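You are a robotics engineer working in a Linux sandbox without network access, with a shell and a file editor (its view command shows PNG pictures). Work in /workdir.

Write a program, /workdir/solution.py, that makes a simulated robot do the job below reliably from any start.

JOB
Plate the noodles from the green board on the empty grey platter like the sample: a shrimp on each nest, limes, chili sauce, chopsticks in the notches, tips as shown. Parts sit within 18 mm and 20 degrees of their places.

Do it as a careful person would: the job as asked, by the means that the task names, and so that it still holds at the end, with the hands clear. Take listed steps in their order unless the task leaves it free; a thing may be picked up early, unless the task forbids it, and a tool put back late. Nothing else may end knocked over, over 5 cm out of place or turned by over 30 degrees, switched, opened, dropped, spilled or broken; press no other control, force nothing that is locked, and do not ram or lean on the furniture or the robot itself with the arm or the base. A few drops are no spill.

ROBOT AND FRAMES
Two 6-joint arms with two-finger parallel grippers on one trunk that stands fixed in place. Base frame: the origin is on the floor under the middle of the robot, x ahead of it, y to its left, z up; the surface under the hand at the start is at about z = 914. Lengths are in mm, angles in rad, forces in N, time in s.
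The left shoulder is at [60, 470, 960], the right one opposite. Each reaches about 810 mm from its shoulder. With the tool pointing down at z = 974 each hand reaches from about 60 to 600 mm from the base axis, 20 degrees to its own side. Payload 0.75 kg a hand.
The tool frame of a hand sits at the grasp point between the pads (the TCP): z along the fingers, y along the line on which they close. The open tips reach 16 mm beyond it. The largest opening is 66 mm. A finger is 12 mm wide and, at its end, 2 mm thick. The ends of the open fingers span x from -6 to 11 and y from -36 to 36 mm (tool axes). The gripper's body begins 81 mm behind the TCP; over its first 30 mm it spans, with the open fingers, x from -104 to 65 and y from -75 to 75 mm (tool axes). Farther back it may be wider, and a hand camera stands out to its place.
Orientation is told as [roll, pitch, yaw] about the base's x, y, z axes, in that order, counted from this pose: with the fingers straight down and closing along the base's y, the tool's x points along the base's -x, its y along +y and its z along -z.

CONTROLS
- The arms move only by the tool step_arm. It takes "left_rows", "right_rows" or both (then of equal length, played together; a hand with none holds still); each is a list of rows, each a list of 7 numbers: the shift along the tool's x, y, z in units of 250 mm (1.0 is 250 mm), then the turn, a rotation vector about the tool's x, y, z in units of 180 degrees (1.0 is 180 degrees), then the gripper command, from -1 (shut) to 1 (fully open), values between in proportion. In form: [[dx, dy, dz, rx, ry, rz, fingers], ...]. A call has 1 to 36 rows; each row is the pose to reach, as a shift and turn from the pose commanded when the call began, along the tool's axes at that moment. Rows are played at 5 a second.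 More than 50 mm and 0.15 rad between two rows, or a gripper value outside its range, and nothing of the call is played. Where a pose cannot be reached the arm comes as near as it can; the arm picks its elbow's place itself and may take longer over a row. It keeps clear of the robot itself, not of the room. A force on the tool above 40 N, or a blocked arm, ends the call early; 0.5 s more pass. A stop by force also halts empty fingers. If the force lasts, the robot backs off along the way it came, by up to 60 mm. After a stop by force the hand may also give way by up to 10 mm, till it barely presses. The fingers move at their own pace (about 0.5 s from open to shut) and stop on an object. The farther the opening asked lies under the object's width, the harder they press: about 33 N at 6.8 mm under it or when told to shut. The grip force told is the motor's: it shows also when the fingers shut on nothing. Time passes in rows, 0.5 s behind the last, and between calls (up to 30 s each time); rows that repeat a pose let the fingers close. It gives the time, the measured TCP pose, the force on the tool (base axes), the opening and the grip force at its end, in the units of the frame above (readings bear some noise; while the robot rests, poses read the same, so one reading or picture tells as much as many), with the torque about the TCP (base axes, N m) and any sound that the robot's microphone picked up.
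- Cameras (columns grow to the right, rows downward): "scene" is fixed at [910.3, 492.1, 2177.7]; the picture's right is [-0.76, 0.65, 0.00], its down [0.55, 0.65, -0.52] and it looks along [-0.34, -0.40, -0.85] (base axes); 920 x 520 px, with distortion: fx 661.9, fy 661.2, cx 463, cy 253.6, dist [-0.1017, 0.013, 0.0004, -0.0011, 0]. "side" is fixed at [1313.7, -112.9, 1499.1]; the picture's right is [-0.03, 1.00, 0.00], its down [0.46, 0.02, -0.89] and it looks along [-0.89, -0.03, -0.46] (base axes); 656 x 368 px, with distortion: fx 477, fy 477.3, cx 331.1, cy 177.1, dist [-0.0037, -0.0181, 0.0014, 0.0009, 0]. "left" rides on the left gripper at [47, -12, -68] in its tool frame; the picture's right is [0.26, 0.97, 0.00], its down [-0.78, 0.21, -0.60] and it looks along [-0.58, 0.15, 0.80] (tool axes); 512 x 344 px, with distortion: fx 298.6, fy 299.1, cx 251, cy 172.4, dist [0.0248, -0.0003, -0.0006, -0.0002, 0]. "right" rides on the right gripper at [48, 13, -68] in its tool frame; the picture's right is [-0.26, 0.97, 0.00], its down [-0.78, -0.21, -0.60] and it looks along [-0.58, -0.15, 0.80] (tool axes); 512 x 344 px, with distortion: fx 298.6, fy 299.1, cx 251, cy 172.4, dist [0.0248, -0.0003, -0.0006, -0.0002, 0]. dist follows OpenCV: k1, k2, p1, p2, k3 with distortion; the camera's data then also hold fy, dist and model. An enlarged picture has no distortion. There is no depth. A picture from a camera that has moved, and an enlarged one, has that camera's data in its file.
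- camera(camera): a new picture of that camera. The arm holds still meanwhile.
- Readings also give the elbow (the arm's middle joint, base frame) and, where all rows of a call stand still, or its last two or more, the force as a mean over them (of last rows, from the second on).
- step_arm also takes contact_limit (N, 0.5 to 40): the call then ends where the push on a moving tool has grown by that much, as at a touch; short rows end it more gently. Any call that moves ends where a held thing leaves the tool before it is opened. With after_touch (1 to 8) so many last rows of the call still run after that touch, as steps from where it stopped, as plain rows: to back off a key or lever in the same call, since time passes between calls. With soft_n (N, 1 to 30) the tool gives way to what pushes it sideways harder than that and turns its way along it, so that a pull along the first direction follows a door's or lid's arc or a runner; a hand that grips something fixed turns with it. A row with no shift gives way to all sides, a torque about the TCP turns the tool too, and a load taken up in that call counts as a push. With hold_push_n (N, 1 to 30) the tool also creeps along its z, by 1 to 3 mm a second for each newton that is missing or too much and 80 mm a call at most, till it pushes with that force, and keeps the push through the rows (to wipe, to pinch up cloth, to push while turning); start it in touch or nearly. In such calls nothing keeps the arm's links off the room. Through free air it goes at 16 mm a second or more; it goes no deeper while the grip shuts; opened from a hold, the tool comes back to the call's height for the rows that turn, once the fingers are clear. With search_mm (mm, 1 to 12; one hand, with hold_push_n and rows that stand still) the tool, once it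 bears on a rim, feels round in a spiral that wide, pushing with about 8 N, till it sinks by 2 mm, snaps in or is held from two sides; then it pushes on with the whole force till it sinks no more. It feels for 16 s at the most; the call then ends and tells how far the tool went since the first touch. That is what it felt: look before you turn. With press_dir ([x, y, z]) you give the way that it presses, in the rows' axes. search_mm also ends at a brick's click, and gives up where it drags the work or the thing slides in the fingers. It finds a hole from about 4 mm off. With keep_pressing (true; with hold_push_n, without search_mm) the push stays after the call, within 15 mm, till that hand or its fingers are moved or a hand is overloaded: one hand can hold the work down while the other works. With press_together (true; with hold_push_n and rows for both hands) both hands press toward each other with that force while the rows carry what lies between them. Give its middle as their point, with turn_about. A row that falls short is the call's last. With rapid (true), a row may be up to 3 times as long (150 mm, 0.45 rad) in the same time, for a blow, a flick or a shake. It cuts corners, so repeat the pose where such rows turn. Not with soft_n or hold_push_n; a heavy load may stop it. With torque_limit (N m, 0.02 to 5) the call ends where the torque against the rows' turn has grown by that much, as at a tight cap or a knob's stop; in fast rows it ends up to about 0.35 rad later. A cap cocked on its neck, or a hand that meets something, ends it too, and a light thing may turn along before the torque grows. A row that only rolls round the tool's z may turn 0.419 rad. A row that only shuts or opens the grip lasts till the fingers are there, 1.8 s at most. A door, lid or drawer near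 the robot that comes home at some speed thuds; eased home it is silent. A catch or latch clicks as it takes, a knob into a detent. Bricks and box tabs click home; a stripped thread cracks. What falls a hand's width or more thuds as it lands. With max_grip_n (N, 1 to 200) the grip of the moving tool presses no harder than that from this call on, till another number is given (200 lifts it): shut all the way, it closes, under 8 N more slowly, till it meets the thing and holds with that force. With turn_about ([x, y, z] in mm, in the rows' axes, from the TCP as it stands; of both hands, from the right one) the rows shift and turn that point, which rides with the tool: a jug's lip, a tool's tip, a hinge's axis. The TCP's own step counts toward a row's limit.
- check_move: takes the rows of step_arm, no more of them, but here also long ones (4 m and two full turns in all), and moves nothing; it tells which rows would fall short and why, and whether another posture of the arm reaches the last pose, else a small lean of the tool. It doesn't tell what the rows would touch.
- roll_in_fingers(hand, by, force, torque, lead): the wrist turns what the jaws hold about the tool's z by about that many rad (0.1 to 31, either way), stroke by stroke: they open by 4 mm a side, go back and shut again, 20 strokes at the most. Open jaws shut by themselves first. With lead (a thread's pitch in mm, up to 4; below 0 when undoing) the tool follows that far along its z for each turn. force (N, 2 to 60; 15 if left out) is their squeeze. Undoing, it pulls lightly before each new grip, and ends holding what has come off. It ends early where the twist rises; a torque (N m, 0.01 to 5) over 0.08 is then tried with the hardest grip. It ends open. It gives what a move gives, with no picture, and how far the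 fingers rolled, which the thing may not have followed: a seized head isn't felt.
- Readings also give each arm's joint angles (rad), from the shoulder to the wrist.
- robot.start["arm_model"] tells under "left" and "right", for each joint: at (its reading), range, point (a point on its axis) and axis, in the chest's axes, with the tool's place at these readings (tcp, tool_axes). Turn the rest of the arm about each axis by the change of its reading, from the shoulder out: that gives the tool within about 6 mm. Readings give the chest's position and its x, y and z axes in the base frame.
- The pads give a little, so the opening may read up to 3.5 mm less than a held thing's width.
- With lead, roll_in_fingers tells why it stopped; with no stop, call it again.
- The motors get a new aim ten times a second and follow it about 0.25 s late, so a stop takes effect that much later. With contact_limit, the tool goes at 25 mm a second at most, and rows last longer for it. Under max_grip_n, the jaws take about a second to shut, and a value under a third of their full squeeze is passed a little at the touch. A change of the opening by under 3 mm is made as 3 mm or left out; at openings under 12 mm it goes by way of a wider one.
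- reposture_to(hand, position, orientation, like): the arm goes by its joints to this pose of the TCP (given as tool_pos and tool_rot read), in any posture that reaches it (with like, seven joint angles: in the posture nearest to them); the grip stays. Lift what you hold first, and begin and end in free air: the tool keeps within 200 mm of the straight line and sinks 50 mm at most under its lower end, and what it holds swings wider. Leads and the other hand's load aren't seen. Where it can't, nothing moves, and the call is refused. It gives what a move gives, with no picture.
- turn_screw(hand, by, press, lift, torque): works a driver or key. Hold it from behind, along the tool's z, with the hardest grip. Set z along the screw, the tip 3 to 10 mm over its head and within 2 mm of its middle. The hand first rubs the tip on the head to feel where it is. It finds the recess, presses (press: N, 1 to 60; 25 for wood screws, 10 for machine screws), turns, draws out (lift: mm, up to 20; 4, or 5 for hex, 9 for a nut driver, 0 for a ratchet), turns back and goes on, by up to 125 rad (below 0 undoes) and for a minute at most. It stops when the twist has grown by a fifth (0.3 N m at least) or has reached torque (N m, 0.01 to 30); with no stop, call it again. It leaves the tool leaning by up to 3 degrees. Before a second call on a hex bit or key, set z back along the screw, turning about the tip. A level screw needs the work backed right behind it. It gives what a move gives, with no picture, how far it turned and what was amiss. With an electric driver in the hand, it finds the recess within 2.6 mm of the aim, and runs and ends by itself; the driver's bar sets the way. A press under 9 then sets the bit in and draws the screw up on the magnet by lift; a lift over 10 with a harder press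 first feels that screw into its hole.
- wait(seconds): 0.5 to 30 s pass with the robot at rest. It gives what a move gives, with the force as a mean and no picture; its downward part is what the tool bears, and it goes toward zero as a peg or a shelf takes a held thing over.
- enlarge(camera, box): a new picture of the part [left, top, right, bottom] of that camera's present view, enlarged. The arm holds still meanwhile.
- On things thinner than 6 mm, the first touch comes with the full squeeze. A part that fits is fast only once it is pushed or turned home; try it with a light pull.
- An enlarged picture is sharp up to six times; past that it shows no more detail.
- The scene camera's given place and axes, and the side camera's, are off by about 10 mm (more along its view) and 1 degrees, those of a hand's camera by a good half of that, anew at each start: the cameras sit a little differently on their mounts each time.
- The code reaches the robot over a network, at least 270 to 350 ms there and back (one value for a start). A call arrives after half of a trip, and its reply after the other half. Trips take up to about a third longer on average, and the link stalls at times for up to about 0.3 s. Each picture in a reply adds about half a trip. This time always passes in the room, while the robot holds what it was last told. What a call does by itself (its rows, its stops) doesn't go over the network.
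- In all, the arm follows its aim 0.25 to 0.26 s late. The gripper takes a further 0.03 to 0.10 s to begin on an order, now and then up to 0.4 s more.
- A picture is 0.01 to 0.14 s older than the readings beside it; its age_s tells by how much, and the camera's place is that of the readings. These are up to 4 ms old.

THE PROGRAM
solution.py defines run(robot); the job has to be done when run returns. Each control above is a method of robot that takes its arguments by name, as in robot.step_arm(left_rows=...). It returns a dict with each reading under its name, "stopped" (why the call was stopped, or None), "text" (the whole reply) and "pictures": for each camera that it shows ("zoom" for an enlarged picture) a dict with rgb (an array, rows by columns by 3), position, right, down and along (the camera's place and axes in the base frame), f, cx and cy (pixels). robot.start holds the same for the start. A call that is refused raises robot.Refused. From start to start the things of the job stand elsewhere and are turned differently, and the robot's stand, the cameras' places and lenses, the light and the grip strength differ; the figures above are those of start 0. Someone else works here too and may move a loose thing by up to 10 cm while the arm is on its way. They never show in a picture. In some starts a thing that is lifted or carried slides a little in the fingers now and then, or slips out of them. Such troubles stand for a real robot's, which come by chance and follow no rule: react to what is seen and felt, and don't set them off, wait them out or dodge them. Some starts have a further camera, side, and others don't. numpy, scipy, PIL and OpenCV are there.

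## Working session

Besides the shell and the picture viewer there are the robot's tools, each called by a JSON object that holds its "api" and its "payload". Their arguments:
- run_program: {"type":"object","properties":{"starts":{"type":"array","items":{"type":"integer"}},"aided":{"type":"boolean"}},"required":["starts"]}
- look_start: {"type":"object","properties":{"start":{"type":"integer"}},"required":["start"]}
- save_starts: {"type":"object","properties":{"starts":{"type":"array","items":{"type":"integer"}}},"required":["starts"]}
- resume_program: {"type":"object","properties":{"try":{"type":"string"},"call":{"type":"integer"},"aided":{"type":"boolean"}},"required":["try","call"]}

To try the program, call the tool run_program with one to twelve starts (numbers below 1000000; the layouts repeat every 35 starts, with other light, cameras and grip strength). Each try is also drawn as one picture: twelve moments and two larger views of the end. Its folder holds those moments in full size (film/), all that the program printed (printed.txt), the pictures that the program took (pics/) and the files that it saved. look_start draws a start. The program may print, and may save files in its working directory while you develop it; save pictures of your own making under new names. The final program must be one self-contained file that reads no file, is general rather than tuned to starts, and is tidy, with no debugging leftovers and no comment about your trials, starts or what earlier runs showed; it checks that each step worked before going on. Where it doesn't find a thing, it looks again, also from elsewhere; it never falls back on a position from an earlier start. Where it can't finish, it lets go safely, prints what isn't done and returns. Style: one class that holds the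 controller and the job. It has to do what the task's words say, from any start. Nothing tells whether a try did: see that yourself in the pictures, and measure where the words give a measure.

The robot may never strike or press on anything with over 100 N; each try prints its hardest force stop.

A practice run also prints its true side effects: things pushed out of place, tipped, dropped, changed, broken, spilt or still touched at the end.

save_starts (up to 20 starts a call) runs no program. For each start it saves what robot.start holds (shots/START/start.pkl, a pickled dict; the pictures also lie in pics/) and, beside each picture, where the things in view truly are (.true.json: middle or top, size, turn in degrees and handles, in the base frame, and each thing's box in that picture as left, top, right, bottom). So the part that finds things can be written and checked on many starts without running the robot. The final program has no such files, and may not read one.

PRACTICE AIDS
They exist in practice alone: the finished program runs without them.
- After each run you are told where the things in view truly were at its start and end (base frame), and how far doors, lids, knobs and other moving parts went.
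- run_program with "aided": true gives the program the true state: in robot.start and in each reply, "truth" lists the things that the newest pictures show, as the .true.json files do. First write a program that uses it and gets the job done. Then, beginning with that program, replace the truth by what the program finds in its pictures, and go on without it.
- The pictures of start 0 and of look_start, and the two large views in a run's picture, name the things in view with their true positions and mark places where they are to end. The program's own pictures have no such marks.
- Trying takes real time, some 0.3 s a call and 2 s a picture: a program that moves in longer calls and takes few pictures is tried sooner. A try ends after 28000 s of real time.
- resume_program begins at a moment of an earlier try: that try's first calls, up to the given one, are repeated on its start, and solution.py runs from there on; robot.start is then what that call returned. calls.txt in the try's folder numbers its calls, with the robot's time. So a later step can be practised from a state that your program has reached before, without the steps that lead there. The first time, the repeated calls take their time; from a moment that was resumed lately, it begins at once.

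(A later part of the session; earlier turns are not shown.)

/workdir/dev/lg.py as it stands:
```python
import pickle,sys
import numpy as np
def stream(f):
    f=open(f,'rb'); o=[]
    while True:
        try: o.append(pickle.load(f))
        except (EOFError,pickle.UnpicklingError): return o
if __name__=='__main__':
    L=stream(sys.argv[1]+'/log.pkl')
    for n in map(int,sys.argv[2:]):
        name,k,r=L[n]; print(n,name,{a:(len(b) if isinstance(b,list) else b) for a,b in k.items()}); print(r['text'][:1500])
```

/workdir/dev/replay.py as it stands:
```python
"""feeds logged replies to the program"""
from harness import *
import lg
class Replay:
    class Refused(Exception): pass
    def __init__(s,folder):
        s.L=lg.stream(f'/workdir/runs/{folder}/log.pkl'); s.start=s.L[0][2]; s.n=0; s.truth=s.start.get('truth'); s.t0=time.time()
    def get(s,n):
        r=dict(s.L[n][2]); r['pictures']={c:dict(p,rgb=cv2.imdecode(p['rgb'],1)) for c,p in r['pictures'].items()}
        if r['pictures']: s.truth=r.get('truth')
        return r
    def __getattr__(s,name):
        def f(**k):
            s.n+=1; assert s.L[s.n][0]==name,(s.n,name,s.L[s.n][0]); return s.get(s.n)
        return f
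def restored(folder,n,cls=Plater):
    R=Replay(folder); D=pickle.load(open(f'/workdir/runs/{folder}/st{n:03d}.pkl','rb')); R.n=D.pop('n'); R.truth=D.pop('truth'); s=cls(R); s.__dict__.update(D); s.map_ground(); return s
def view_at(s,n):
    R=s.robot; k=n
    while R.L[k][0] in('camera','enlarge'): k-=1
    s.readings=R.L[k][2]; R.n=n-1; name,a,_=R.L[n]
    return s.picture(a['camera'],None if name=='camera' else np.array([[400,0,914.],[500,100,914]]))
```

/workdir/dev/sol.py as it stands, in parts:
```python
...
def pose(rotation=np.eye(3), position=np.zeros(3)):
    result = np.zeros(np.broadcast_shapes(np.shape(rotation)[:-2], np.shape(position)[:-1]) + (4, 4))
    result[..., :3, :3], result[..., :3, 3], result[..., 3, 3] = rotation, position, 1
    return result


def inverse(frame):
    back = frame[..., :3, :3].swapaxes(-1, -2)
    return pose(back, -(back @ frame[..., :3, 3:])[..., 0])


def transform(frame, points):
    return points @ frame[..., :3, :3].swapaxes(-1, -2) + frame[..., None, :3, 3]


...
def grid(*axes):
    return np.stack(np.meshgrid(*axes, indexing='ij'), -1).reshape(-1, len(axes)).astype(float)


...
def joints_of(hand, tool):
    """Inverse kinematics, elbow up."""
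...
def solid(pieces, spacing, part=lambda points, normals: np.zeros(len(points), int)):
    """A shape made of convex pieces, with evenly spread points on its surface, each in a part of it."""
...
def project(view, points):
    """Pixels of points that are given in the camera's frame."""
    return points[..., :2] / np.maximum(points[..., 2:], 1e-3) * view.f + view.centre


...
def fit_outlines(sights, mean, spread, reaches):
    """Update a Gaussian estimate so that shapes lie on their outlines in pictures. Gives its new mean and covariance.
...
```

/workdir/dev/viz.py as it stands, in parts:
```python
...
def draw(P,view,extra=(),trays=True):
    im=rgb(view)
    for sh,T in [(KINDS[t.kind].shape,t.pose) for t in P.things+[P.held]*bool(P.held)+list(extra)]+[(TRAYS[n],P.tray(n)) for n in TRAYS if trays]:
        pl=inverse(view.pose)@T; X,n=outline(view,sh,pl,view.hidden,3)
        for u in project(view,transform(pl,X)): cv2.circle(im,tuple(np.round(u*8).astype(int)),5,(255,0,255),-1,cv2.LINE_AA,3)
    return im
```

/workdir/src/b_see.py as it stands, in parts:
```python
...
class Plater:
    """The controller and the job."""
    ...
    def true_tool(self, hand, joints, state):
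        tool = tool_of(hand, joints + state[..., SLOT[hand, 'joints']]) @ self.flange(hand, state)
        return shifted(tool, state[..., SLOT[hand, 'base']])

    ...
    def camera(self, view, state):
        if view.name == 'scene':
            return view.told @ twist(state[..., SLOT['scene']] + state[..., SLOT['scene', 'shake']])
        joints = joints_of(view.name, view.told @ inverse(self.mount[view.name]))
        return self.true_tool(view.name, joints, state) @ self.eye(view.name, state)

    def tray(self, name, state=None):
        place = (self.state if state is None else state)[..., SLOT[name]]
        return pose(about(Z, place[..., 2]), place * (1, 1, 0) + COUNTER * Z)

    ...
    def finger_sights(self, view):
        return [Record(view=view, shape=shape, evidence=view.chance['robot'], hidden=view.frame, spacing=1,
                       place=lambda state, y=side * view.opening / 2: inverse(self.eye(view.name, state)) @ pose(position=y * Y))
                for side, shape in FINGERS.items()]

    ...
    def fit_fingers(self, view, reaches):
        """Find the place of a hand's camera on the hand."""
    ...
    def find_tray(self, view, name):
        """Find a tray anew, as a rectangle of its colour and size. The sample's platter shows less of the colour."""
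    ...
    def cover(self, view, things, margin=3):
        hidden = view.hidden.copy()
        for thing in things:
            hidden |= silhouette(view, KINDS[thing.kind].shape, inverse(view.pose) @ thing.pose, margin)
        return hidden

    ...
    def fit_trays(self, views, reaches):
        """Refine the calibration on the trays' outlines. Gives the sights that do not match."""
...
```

```bash
cd /workdir; grep -h calibrated runs/02[01]*/dbg.txt | cut -c11-230 | sort -u | head -24; cat > dev/z10.py <<'E'
from replay import *
f=sys.argv[1]; s=Plater(Replay(f)); R=s.robot
N=[i for i,x in enumerate(R.L[:45]) if x[0] in('camera','enlarge')]
for n in N[:2]: s.fit_fingers(view_at(s,n),(14,10,8,6,4,2,1,.7))
w=view_at(s,N[2]); [s.find_tray(w,n) for n in TRAYS]
V=[view_at(s,n) for n in N[3:19]]
s.fit_trays(V,(25,25,20,15,12,10,8,6,5,4,3,3,2,2,1.5))
ims=[cv2.resize(viz.draw(s,v),(384,258)) for v in V[:1]+V[9:]]
cv2.imwrite('/workdir/pics/a.png',np.vstack([np.hstack(ims[:4]),np.hstack(ims[4:])]))
print(' '.join(f'{x.name[0]}{x.share*10:.0f}' for x in s.sights if x.share==x.share))
E
cd dev; python z10.py 020_start1
```

```text
calibrated True vote -2.1 p9 b9 p9 b8 p9 b9 p6 b8 p9 b6 p9 b8 b5 b7 p10 b7 p10 b7 p9 b8 p7 b7 p10 p10 p9 p10 b6 gauge [ 0.8 -1. ] [ 0.8 -0.2 -0.2 -1.9  1.4  0.7] [-1.  -0.  -0.2  3.1  1.1 -0.9]
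calibrated True vote -3.2 p9 b8 p10 b9 p6 b7 p10 b8 b6 b5 b8 b9 p10 b7 p10 b9 p8 b10 p9 b6 p9 p10 b6 p10 p10 b5 gauge [0.6 1. ] [ 0.5  0.1 -0.4 -1.3  2.2 -1.3] [ 0.6  0.  -0.2 -1.1 -1.5  1.4]
calibrated True vote 2.2 p9 b8 p9 b9 p9 b9 p7 b6 p9 b7 b8 p9 b8 b9 p9 b8 p0 b0 p10 b10 p8 b6 p9 p9 p10 p8 b6 gauge [ 5.09 -0.36] [-0.77 -0.01 -0.22  1.45  1.42  5.08] [ 0.07  0.11 -0.12 -1.84  3.12  0.16]
calibrated True vote 2.3 p9 b7 p10 b7 p9 b8 p8 b7 p9 b7 b6 p9 b6 b9 p9 b7 p10 b5 p10 b9 p8 b4 p10 p10 p10 p10 b6 gauge [1.6 4.2] [ 1.2 -0.2 -0.1 -4.4  1.5  3. ] [ 0.2 -0.1  0.  -0.9  0.1 -0.1]
calibrated True vote 2.3 p9 b8 p10 b7 p9 b8 p8 b7 p9 b7 b5 p9 b6 b9 p9 b7 p10 b5 p10 b9 p8 b4 p10 p10 p10 p10 b6 gauge [1.57 3.96] [ 1.21 -0.18 -0.13 -4.45  1.5   3.04] [ 0.19 -0.07  0.03 -0.92  0.03 -0.12]
calibrated True vote 2.5 p10 b10 p10 b9 p9 b10 p2 b8 p10 b7 b7 b7 b8 p10 b8 p9 b6 p10 b9 p8 b6 p10 b5 p8 p7 p10 b7 gauge [-2.3 -0.9] [-0.6  0.1 -0.3  2.9 -0.2  0.8] [ 0.3 -0.   0.4  0.  -1.4  0.6]
calibrated True vote 2.6 p10 b9 p10 b9 p10 b9 b8 p9 b5 b6 p10 b5 b8 p10 b6 p9 b8 p10 b9 p6 b5 p10 b7 p10 p10 p10 b6 gauge [ 0.1 -2.5] [-1.7  0.2 -0.1  5.8 -2.1  0.5] [-0.7 -0.  -0.   2.3  2.2  4.2]
calibrated True vote 2.6 p10 b9 p10 b9 p8 b9 p10 b8 p9 b6 b5 b7 b7 p9 b7 p9 b8 p9 b9 p7 b6 p9 p9 b6 p10 p8 b6 gauge [ 0.3 -0.4] [ 0.6  0.  -0.1  0.5  2.3  1.4] [-0.4 -0.1 -0.1  3.  -2.   0.9]
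calibrated True vote 2.7 p10 b10 b8 p9 b8 p0 b7 p9 b6 b6 b6 b9 p9 b8 p9 b10 p10 b10 p8 b10 p10 p9 p10 p8 b6 gauge [-2.   0.7] [ 0.9 -0.2 -0.2 -3.8 -1.   0.5] [ 0.2  0.  -0.  -1.8 -0.3  1. ]
calibrated True vote 2.7 p10 b10 b8 p9 b8 p4 b7 p9 b6 b5 b6 b9 p9 b8 p9 b10 p10 b9 p8 b9 p10 p10 p10 p8 b6 gauge [-1.72  0.47] [ 0.86 -0.21 -0.12 -3.84 -0.97  0.45] [ 0.23  0.01 -0.   -1.78 -0.33  1.11]
calibrated True vote 2.8 p10 b9 p9 b9 p10 b8 p2 b8 p9 b7 b8 p8 b8 b10 p9 b9 p7 b10 p10 b10 p8 b6 p10 p8 p9 p8 b8 gauge [ 3.84 -0.21] [-0.31 -0.02 -0.27  1.31  1.33  5.19] [ 0.25  0.5  -0.35 -1.82  2.86 -0.06]
calibrated True vote 2.8 p9 b7 p10 b8 b8 p10 b8 p10 b6 b4 b7 b7 p10 b4 p9 b3 p8 b9 p9 b3 p8 p9 p7 p2 b3 gauge [-5.5  3.6] [-0.4 -0.1  0.2  2.8 -0.7  2.1] [-1.  -1.1  0.4  0.5 -0.4  0.2]
calibrated True vote 2.8 p9 b8 p9 b9 p10 b9 b7 p9 b7 b8 p10 b8 b10 p9 b7 p9 b9 p10 b10 p9 b7 p9 p7 p10 p8 b9 gauge [ 4.18 -1.04] [-0.35  0.11 -0.16  1.41  1.14  5.41] [ 0.05  0.46 -0.2  -1.91  2.63 -0.25]
calibrated True vote 2.9 p10 b8 p9 b8 p9 b7 p8 b8 p8 b6 b6 b7 b8 p9 b6 p9 b6 p9 b9 p7 b4 p10 p10 p10 p10 b6 gauge [0.62 2.67] [ 1.27 -0.1  -0.17 -4.53  1.58  3.14] [ 0.1  -0.11  0.02 -0.91  0.13 -0.21]
calibrated True vote 2.9 p9 b8 p9 b9 p10 b9 b7 p9 b7 b8 p10 b8 b10 p9 b7 p9 b9 p10 b10 p9 b8 p10 p7 p10 p8 b9 gauge [ 4.8 -1.3] [-0.5  0.1 -0.2  1.5  1.2  5.3] [ 0.2  0.5 -0.3 -2.   2.7 -0.1]
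calibrated True vote 2.9 p9 b8 p9 b9 p9 b8 b7 p9 b6 b6 p6 b7 b9 p10 b7 p10 b8 p10 b8 p7 b7 p10 b4 p10 p10 p10 b5 gauge [-1.2  0.6] [ 0.2 -0.  -0.2 -0.2 -0.2 -0.1] [-0.  -0.1  0.   0.1 -0.4  0.2]
calibrated True vote 3.2 p10 b8 p10 b8 p10 b8 p10 b7 p9 b9 b8 b10 b9 p10 b9 p9 b8 p10 b9 p7 b5 p9 p10 p10 p9 b8 gauge [-1.4 -1.3] [-0.4  0.1 -0.1  1.2 -0.1  2.6] [ 1.1  0.2 -0.3 -3.6 -0.4 -3. ]
calibrated True vote 3.2 p10 b8 p10 b8 p9 b8 p9 b6 p9 b9 b8 b10 b9 p10 b8 p10 b8 p10 b9 p7 b6 p10 p10 p10 p9 b8 gauge [-1.29 -1.66] [-0.41  0.05 -0.13  1.23 -0.08  2.62] [ 1.12  0.25 -0.22 -3.58 -0.46 -2.92]
calibrated True vote 3.2 p10 b9 p9 b9 p9 b9 b8 p9 b7 b8 p10 b9 b10 p9 b9 p9 b8 p10 b10 p8 b6 p10 p9 p10 p8 b8 gauge [6.54 0.14] [-0.45 -0.05 -0.28  1.36  1.37  5.37] [ 0.33  0.25 -0.16 -1.85  2.97  0.11]
calibrated True vote 3.4 p10 b9 p10 b9 p8 b8 b8 p9 b7 b8 p9 b8 b10 p9 b9 p7 b9 p10 b10 p8 b6 p10 p9 p10 p8 b7 gauge [ 4.29 -0.75] [-0.47  0.05 -0.31  1.41  1.34  5.17] [ 0.28  0.5  -0.46 -1.89  2.88 -0.18]
calibrated True vote 3.4 p10 b9 p9 b9 p10 b8 p8 b7 p9 b6 b6 p7 b6 b9 p9 b8 p10 b10 p10 b9 p8 b8 p10 p10 p10 p10 b6 gauge [-2.44  2.46] [ 0.78 -0.22 -0.13 -3.98 -1.08  0.62] [ 0.04  0.07 -0.03 -1.87 -0.31  1.09]
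calibrated True vote 3.6 p10 b8 p10 b9 p10 b8 p5 b7 p9 b7 b8 p10 b8 b10 p9 b8 p10 b10 p10 b10 p9 b6 p10 p9 p10 p7 b7 gauge [ 3.01 -1.53] [-0.38  0.07 -0.27  1.36  1.27  5.32] [ 0.38  0.45 -0.23 -1.93  2.62  0.26]
er().calibrate(); G=s.gauge(); say(s.tag(),'calibrated',ok,'vote',round(s.notch_vote,1),' '.join(f'{x.name[0]}{x.share*10:.0f}' for x in s.sights if x.share==x.share),'gauge',G[:2,3],*[np.degrees(s.state[SLOT[h,'joints']
p9 b7 p10 b8 b8 p10 b8 p10 b6 b4 b7 b7 p10 b4 p7 b3 p8 b9 p8 b3 p8 p9 p7 p4 b3
```

View /workdir/pics/a.png

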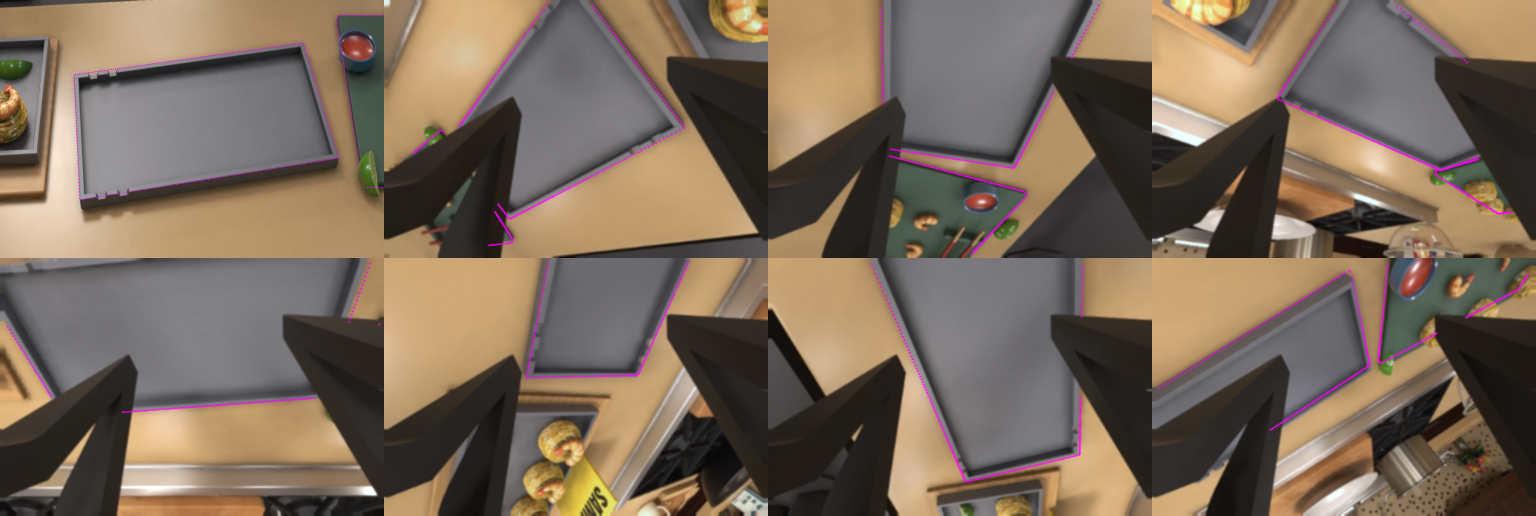

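```bash
cd /workdir; cat > dev/z11.py <<'E'
from replay import *
ims=[]
for f,ks in (('020_start1',(3,12,14,18)),('021_start152',(3,7,12,18)),('020_start6',(3,7,12,18))):
    R=Replay(f); N=[i for i,x in enumerate(R.L[:45]) if x[0] in('camera','enlarge')]
    ims.append(np.hstack([cv2.resize(list(R.get(N[k])['pictures'].values())[0]['rgb'][...,::-1],(448,300)) for k in ks]))
cv2.imwrite('/workdir/pics/a.png',np.vstack(ims))
E
cd dev; python z11.py
```

```text
(no output)
```

View /workdir/pics/a.png

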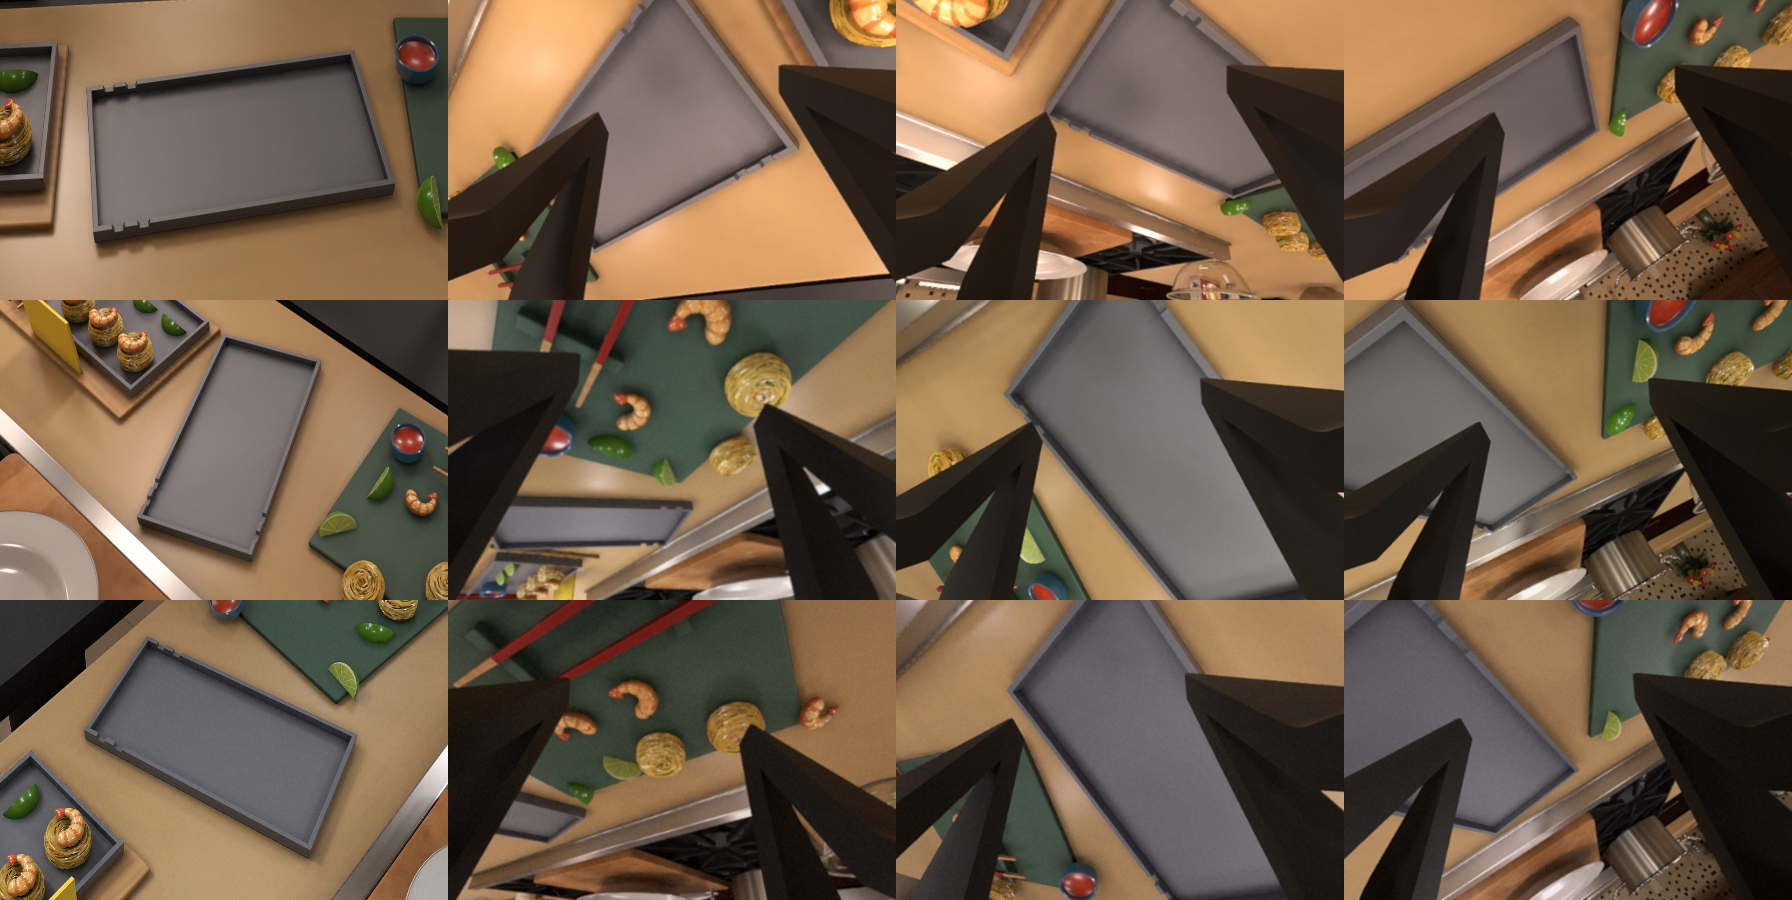

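```bash
cd /workdir; cat > dev/z12.py <<'E'
from replay import *
import glob,sol
from multiprocessing import Pool
cv2.setNumThreads(1)
class Full(Plater):
    def tray_sights(self, view):
        hidden = self.cover(view, self.things + [self.held] * bool(self.held))
        dark = -5 * view.colour[..., 2] - 1.75
        return [Record(name=name, view=view, shape=shape, hidden=hidden, spacing=4, evidence=np.clip(dark,np.exp(-((view.colour[..., :2] - np.float32(SURFACES[name][:2])) ** 2).sum(-1) / W[name]),1),
                       place=lambda state, name=name: inverse(self.camera(view, state)) @ self.tray(name, state))
                for name, shape in (('platter',FULL),('board',TRAYS['board']))]
W={'platter':.03,'board':.013}
FULL=solid([grid((-160.2, 160.2), (-85, 85), (0.3, 17))], 40)
def one(f):
    o=f[:3]+'/'+f[9:].ljust(4); s0=Plater(Replay(f)); R=s0.robot
    N=[i for i,x in enumerate(R.L[:45]) if x[0] in('camera','enlarge')]
    for n in N[:2]: s0.fit_fingers(view_at(s0,n),(14,10,8,6,4,2,1,.7))
    w=view_at(s0,N[2]); [s0.find_tray(w,n) for n in TRAYS]
    V=[view_at(s0,n) for n in N[3:19]]; st,sp=s0.state.copy(),s0.spread.copy()
    for cls in CL:
        s=s0; s.__class__=cls; s.state,s.spread=st.copy(),sp.copy()
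        s.fit_trays(V,(25,25,20,15,12,10,8,6,5,4,3,3,2,2,1.5))
        sh=[x.share for x in s.sights if x.share==x.share and x.name=='platter']; sb=[x.share for x in s.sights if x.share==x.share and x.name=='board']
        z=[s.true_tool(h,joints_of(h,pose(DOWN,(x,y*-SIDE[h],940))),s.state)[2,3]-940 for h in SIDE for x,y in((330,0),(500,250))]
        o+=f' | p{np.mean(sh):.2f}/{min(sh):.1f} b{np.mean(sb):.2f}/{min(sb):.1f} z'+' '.join(f'{v:5.1f}' for v in z)
    return o
CL=[Plater,Full]
if __name__=='__main__':
    F=[f'020_start{k}' for k in(0,1,2,3,5,6,8,9,10,11,12)]+[f'021_start{k}' for k in(43,46,47,82,117,152,187)]
    for o in Pool(2).imap(one,F): print(o)
E
cd dev; time python z12.py
```

```text
020/0    | p0.92/0.6 b0.71/0.4 z  0.9   0.8   0.9   0.8 | p0.82/0.3 b0.70/0.4 z  0.9   0.9   0.8   0.8
020/1    | p0.84/0.4 b0.59/0.3 z  0.8   0.8  13.0  12.1 | p0.67/0.2 b0.61/0.2 z  0.7   0.7   6.0   5.5
020/2    | p0.91/0.5 b0.74/0.5 z  1.1   1.1   0.3   0.3 | p0.87/0.4 b0.75/0.5 z  1.1   1.1   0.5   0.5
020/3    | p0.86/0.2 b0.78/0.5 z  0.9   0.9   0.2   0.2 | p0.91/0.7 b0.77/0.5 z  1.6   1.6   0.2   0.2
020/5    | p0.91/0.7 b0.73/0.5 z  0.5   0.5   1.7   1.6 | p0.91/0.7 b0.73/0.5 z  0.5   0.5   1.9   1.8
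020/6    | p0.90/0.6 b0.72/0.5 z  2.3   2.2   2.1   2.1 | p0.80/0.4 b0.73/0.5 z  2.3   2.2   2.0   2.0
020/8    | p0.84/0.0 b0.78/0.6 z  2.8   2.6  -0.3  -0.2 | p0.86/0.3 b0.77/0.6 z  2.9   2.7  -0.0   0.0
020/9    | p0.94/0.7 b0.80/0.5 z  0.8   0.9  -0.7  -0.6 | p0.92/0.8 b0.80/0.5 z  0.9   0.9  -0.9  -0.6
020/10   | p0.95/0.6 b0.72/0.5 z  0.6   0.8   1.0   0.9 | p0.83/0.4 b0.72/0.5 z  0.8   1.0   1.1   1.0
020/11   | p0.93/0.8 b0.68/0.4 z  2.6   2.4   0.4   0.3 | p0.73/0.1 b0.45/0.2 z  3.1   2.8   0.4   0.3
020/12   | p0.92/0.7 b0.84/0.7 z -0.1  -0.0  -2.3  -1.9 | p0.86/0.3 b0.84/0.7 z  0.0   0.1  -2.2  -1.8
021/43   | p0.92/0.8 b0.77/0.6 z  3.3   3.1  -0.0   0.0 | p0.66/0.0 b0.62/0.0 z  1.3   1.2  -0.1   0.1
021/46   | p0.91/0.7 b0.69/0.4 z  2.4   2.2   0.7   0.6 | p0.85/0.4 b0.69/0.4 z  2.5   2.3   0.9   0.9
021/47   | p0.92/0.8 b0.83/0.6 z  1.3   1.2  -0.7  -0.6 | p0.81/0.4 b0.83/0.6 z  1.2   1.2  -0.7  -0.4
021/82   | p0.90/0.7 b0.83/0.6 z  1.0   1.0  -1.7  -1.3 | p0.86/0.4 b0.84/0.6 z  1.0   1.0  -0.9  -0.5
021/117  | p0.83/0.0 b0.72/0.0 z  1.2   1.1  -0.4  -0.2 | p0.80/0.0 b0.72/0.0 z  1.1   1.1  -0.1   0.2
021/152  | p0.91/0.5 b0.82/0.6 z  0.9   1.0  -2.3  -1.9 | p0.84/0.3 b0.81/0.6 z  1.1   1.2  -1.1  -0.8
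021/187  | p0.82/0.2 b0.84/0.6 z  1.1   1.0  -2.5  -2.1 | p0.87/0.4 b0.84/0.6 z  1.1   1.1  -0.7  -0.3
real	1m22.913s
user	2m39.732s
sys	0m2.390s
```

```bash
cd /workdir; cat > dev/z8.py <<'E'
from replay import *
import glob
ims=[]
for f in [f'020_start{k}' for k in(0,1,2,3,5,6,8,9,10,11,12,13)]+[f'021_start{k}' for k in(43,44,46,47,82,117,152,187)]:
  s=Plater(Replay(f)); o=f[9:].ljust(4)
  for n in (2,4):
    n=[i for i,x in enumerate(s.robot.L) if x[0]=='camera'][n//2-1]; v=view_at(s,n)
    v.hidden=v.frame; S=s.finger_sights(v); st,sp=fit_outlines(S,s.state,s.spread,(14,10,8,6,4,2,1,.7)); e=st[SLOT[v.name,'eye']]; o+=f' {v.name} {S[0].share:.2f} {S[1].share:.2f} {e[:3]} {np.degrees(e[3:])} sd{np.sqrt(np.diag(sp))[SLOT[v.name,"eye"]][:3]}'
    if f=='020_start1':
      im=s.robot.get(n)['pictures'][v.name]['rgb'][...,::-1].copy()
      for x in S:
        for p in project(v,transform(x.place(st),x.debug[0])): cv2.circle(im,tuple(p.astype(int)),1,(0,0,255),-1)
      ims.append(np.hstack([im,np.repeat((v.chance['robot']*255).astype(np.uint8)[...,None],3,2)]))
  print(o)
cv2.imwrite('/workdir/pics/a.png',np.vstack(ims))
E
cd dev; python z8.py
```

```text
0    left 0.99 1.00 [ 2.9 -1.5  3.3] [0.3 0.3 0.4] sd[0.4 0.3 0.2] right 0.98 1.00 [ 3.9  3.7 -4. ] [0.3 0.3 0.5] sd[0.3 0.3 0.2]
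1    left 1.00 1.00 [-2.3  5.7 -0.4] [ 0.1  0.2 -0.1] sd[0.3 0.3 0.2] right 0.63 0.80 [-4.8 -2.  11. ] [-0.5 -0.1  0.1] sd[0.5 0.4 0.3]
2    left 1.00 0.94 [  0.7   1.6 -14.7] [-0.2  0.1  0.2] sd[0.4 0.3 0.3] right 1.00 1.00 [-12.8   0.7   7.7] [ 0.3 -0.4  0.5] sd[0.5 0.3 0.2]
3    left 0.99 0.94 [  2.3   3.9 -13.3] [ 0.   0.1 -0. ] sd[0.4 0.3 0.3] right 1.00 1.00 [2.  2.  7.8] [-0.2  0.1 -0.1] sd[0.3 0.3 0.2]
5    left 0.96 1.00 [ 5.7 -2.3 -6.7] [ 0.3 -0.2 -0.5] sd[0.4 0.3 0.2] right 0.94 1.00 [-6.1 -0.3  2.3] [ 0.4 -0.3 -0.1] sd[0.4 0.3 0.2]
6    left 1.00 1.00 [ 3.7  0.5 -1.1] [-0.2  0.1 -0.3] sd[0.4 0.3 0.2] right 1.00 0.99 [ 4.2  1.6 -4.1] [-0.1  0.4  0.5] sd[0.3 0.3 0.3]
8    left 0.99 1.00 [ 2.6 -3.4 14.1] [ 0.   0.2 -0.3] sd[0.4 0.3 0.2] right 0.98 1.00 [ 1.3 -1.5 -2.6] [-0.1 -0.3  0. ] sd[0.4 0.3 0.2]
9    left 0.97 1.00 [ 5.7 -0.5 -5.1] [ 0.1 -0.  -0.2] sd[0.4 0.3 0.2] right 1.00 1.00 [4.8 0.1 2.1] [-0.1  0.2  0.3] sd[0.3 0.3 0.2]
10   left 0.98 1.00 [-0.1 -1.  -5.8] [0.1 0.2 0.1] sd[0.4 0.3 0.2] right 1.00 0.99 [-2.1 -3.2  4.2] [-0.2 -0.4 -0.5] sd[0.4 0.3 0.2]
11   left 1.00 1.00 [ -2.   -2.7 -10.3] [ 0.2  0.3 -0. ] sd[0.4 0.3 0.3] right 0.98 0.99 [-2.4  3.5 -0.2] [-0.  -0.3 -0. ] sd[0.4 0.3 0.2]
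12   left 1.00 1.00 [-4.3  3.4 10.5] [-0.2  0.1  0.6] sd[0.3 0.3 0.2] right 1.00 1.00 [-0.2  0.8  5.4] [0.  0.2 0.1] sd[0.4 0.3 0.2]
13   left 1.00 1.00 [ 1.8  1.8 10.4] [ 0.   0.4 -0. ] sd[0.4 0.3 0.2] right 1.00 1.00 [ 3.2 -6.5  1.7] [0.1 0.1 0.2] sd[0.4 0.3 0.2]
43   left 1.00 1.00 [-3.3  3.1 -2.8] [ 0.3  0.1 -0.2] sd[0.3 0.3 0.2] right 0.97 1.00 [-4.9  0.1 -0.5] [ 0.  -0.2  0.2] sd[0.4 0.3 0.2]
44   left 0.98 1.00 [ 3.2 -7.2  6.2] [-0.   0.2 -0.2] sd[0.4 0.3 0.2] right 1.00 1.00 [ 5.8  5.4 -1. ] [-0.2  0.   0.8] sd[0.3 0.3 0.2]
46   left 1.00 0.99 [-0.3  1.2 10.8] [0.  0.1 0.2] sd[0.4 0.3 0.2] right 0.96 1.00 [-0.1  3.2 -6. ] [ 0.3 -0.1  0.1] sd[0.4 0.3 0.2]
47   left 0.98 1.00 [1.7 1.5 0.5] [-0.1  0.1  0.3] sd[0.4 0.3 0.2] right 1.00 1.00 [-3.1 -6.9  2.9] [-0.1  0.1  0.2] sd[0.4 0.3 0.2]
82   left 0.96 1.00 [ 2.3 -1.2 -9.6] [ 0.2  0.1 -0.5] sd[0.4 0.3 0.3] right 1.00 1.00 [ -0.4  -0.9 -11.3] [-0.   0.4  0.2] sd[0.4 0.3 0.3]
117  left 0.99 1.00 [-0.8  0.8 -6.1] [-0.   0.2 -0.1] sd[0.4 0.3 0.2] right 0.99 1.00 [-0.9 -5.3 -9.6] [0.2 0.1 0.2] sd[0.4 0.3 0.3]
152  left 1.00 1.00 [-2.2  7.7  2.4] [-0.2  0.6 -0. ] sd[0.3 0.3 0.2] right 1.00 1.00 [ 0.2  1.5 -7. ] [ 0.2 -0.3  0.4] sd[0.4 0.3 0.2]
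187  left 1.00 1.00 [-7.3  0.8 -3.5] [ 0.4  0.2 -0.2] sd[0.4 0.3 0.2] right 0.99 1.00 [ 4.   1.2 -3.5] [-0.1  0.  -0.1] sd[0.4 0.3 0.2]
```

View /workdir/pics/a.png

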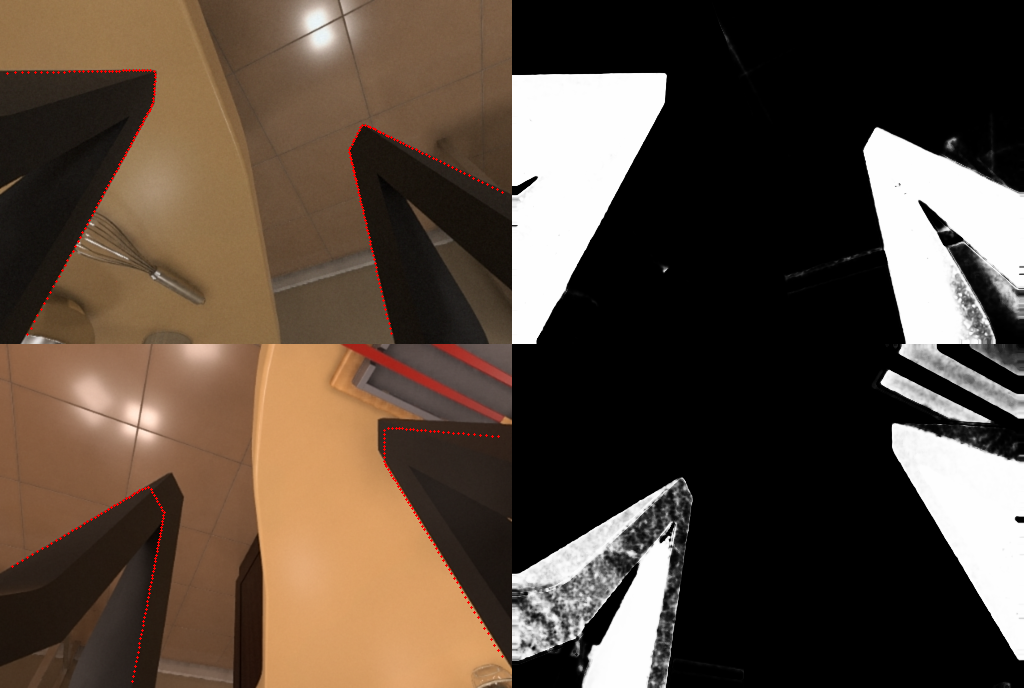

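```bash
cd /workdir; wc -l src/*; ls dev; ls runs | tail -30
```

```text
  485 src/a_base.py
   83 src/a_grip.py
  349 src/b_see.py
  154 src/c_plan.py
  144 src/d_move.py
  208 src/e_job.py
 1423 total
__pycache__
a.png
b.png
b1.pkl
b1.py
b2.py
c.png
c1.pkl
c1.py
c2.pkl
c2.py
c3.py
c4.py
d.png
data.py
ed.py
f1.pkl
f1.py
f2.py
feat.py
harness.py
j1.py
j2.py
j3.py
j4.py
j5.pkl
j5.py
k1.py
k2.py
kin.py
lg.py
m1.pkl
m1.py
m2.py
m3.py
m4.pkl
m4.py
m5.py
m6.pkl
m6.py
m7.py
m8.py
m8_0.pkl
m8_0.png
m8_12.pkl
m8_12.png
m8_20.pkl
m8_20.png
m8_28.pkl
m8_28.png
m8_3.pkl
m8_3.png
m8_31.pkl
m8_31.png
m8_7.pkl
m8_7.png
m8_9.pkl
m8_9.png
m9.py
mk.sh
mont.py
o0.txt
o1.txt
prof
rec.py
replay.py
s1.py
s2.py
s3.py
s4.py
s5.py
s6.py
s6_0.png
s6_31.png
s6_7.png
s7.py
sc0.png
sc12.png
sc18.png
sc24.png
sc30.png
sc6.png
shapes0.py
sol.py
sum.py
t1.py
t1_0.png
t1_12.png
t1_20.png
t1_28.png
t1_3.png
t1_31.png
t1_7.png
t1_9.png
t2.py
t3.py
v0.py
viz.py
x0.py
x1.py
x2.py
x3.py
x4.py
x5.py
y1.py
y2.py
y3.py
y4.py
z1.py
z10.py
z11.py
z12.py
z2.py
z3.py
z4.py
z5.py
z6.py
z7.py
z8.py
z9.py
020_start10
020_start11
020_start12
020_start13
020_start2
020_start3
020_start5
020_start6
020_start8
020_start9
021_start11
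021_start117
021_start12
021_start152
021_start187
021_start43
021_start44
021_start46
021_start47
021_start8
021_start82
021_start9
022_start11
022_start12
022_start152
022_start43
022_start46
022_start8
022_start82
022_start9
```

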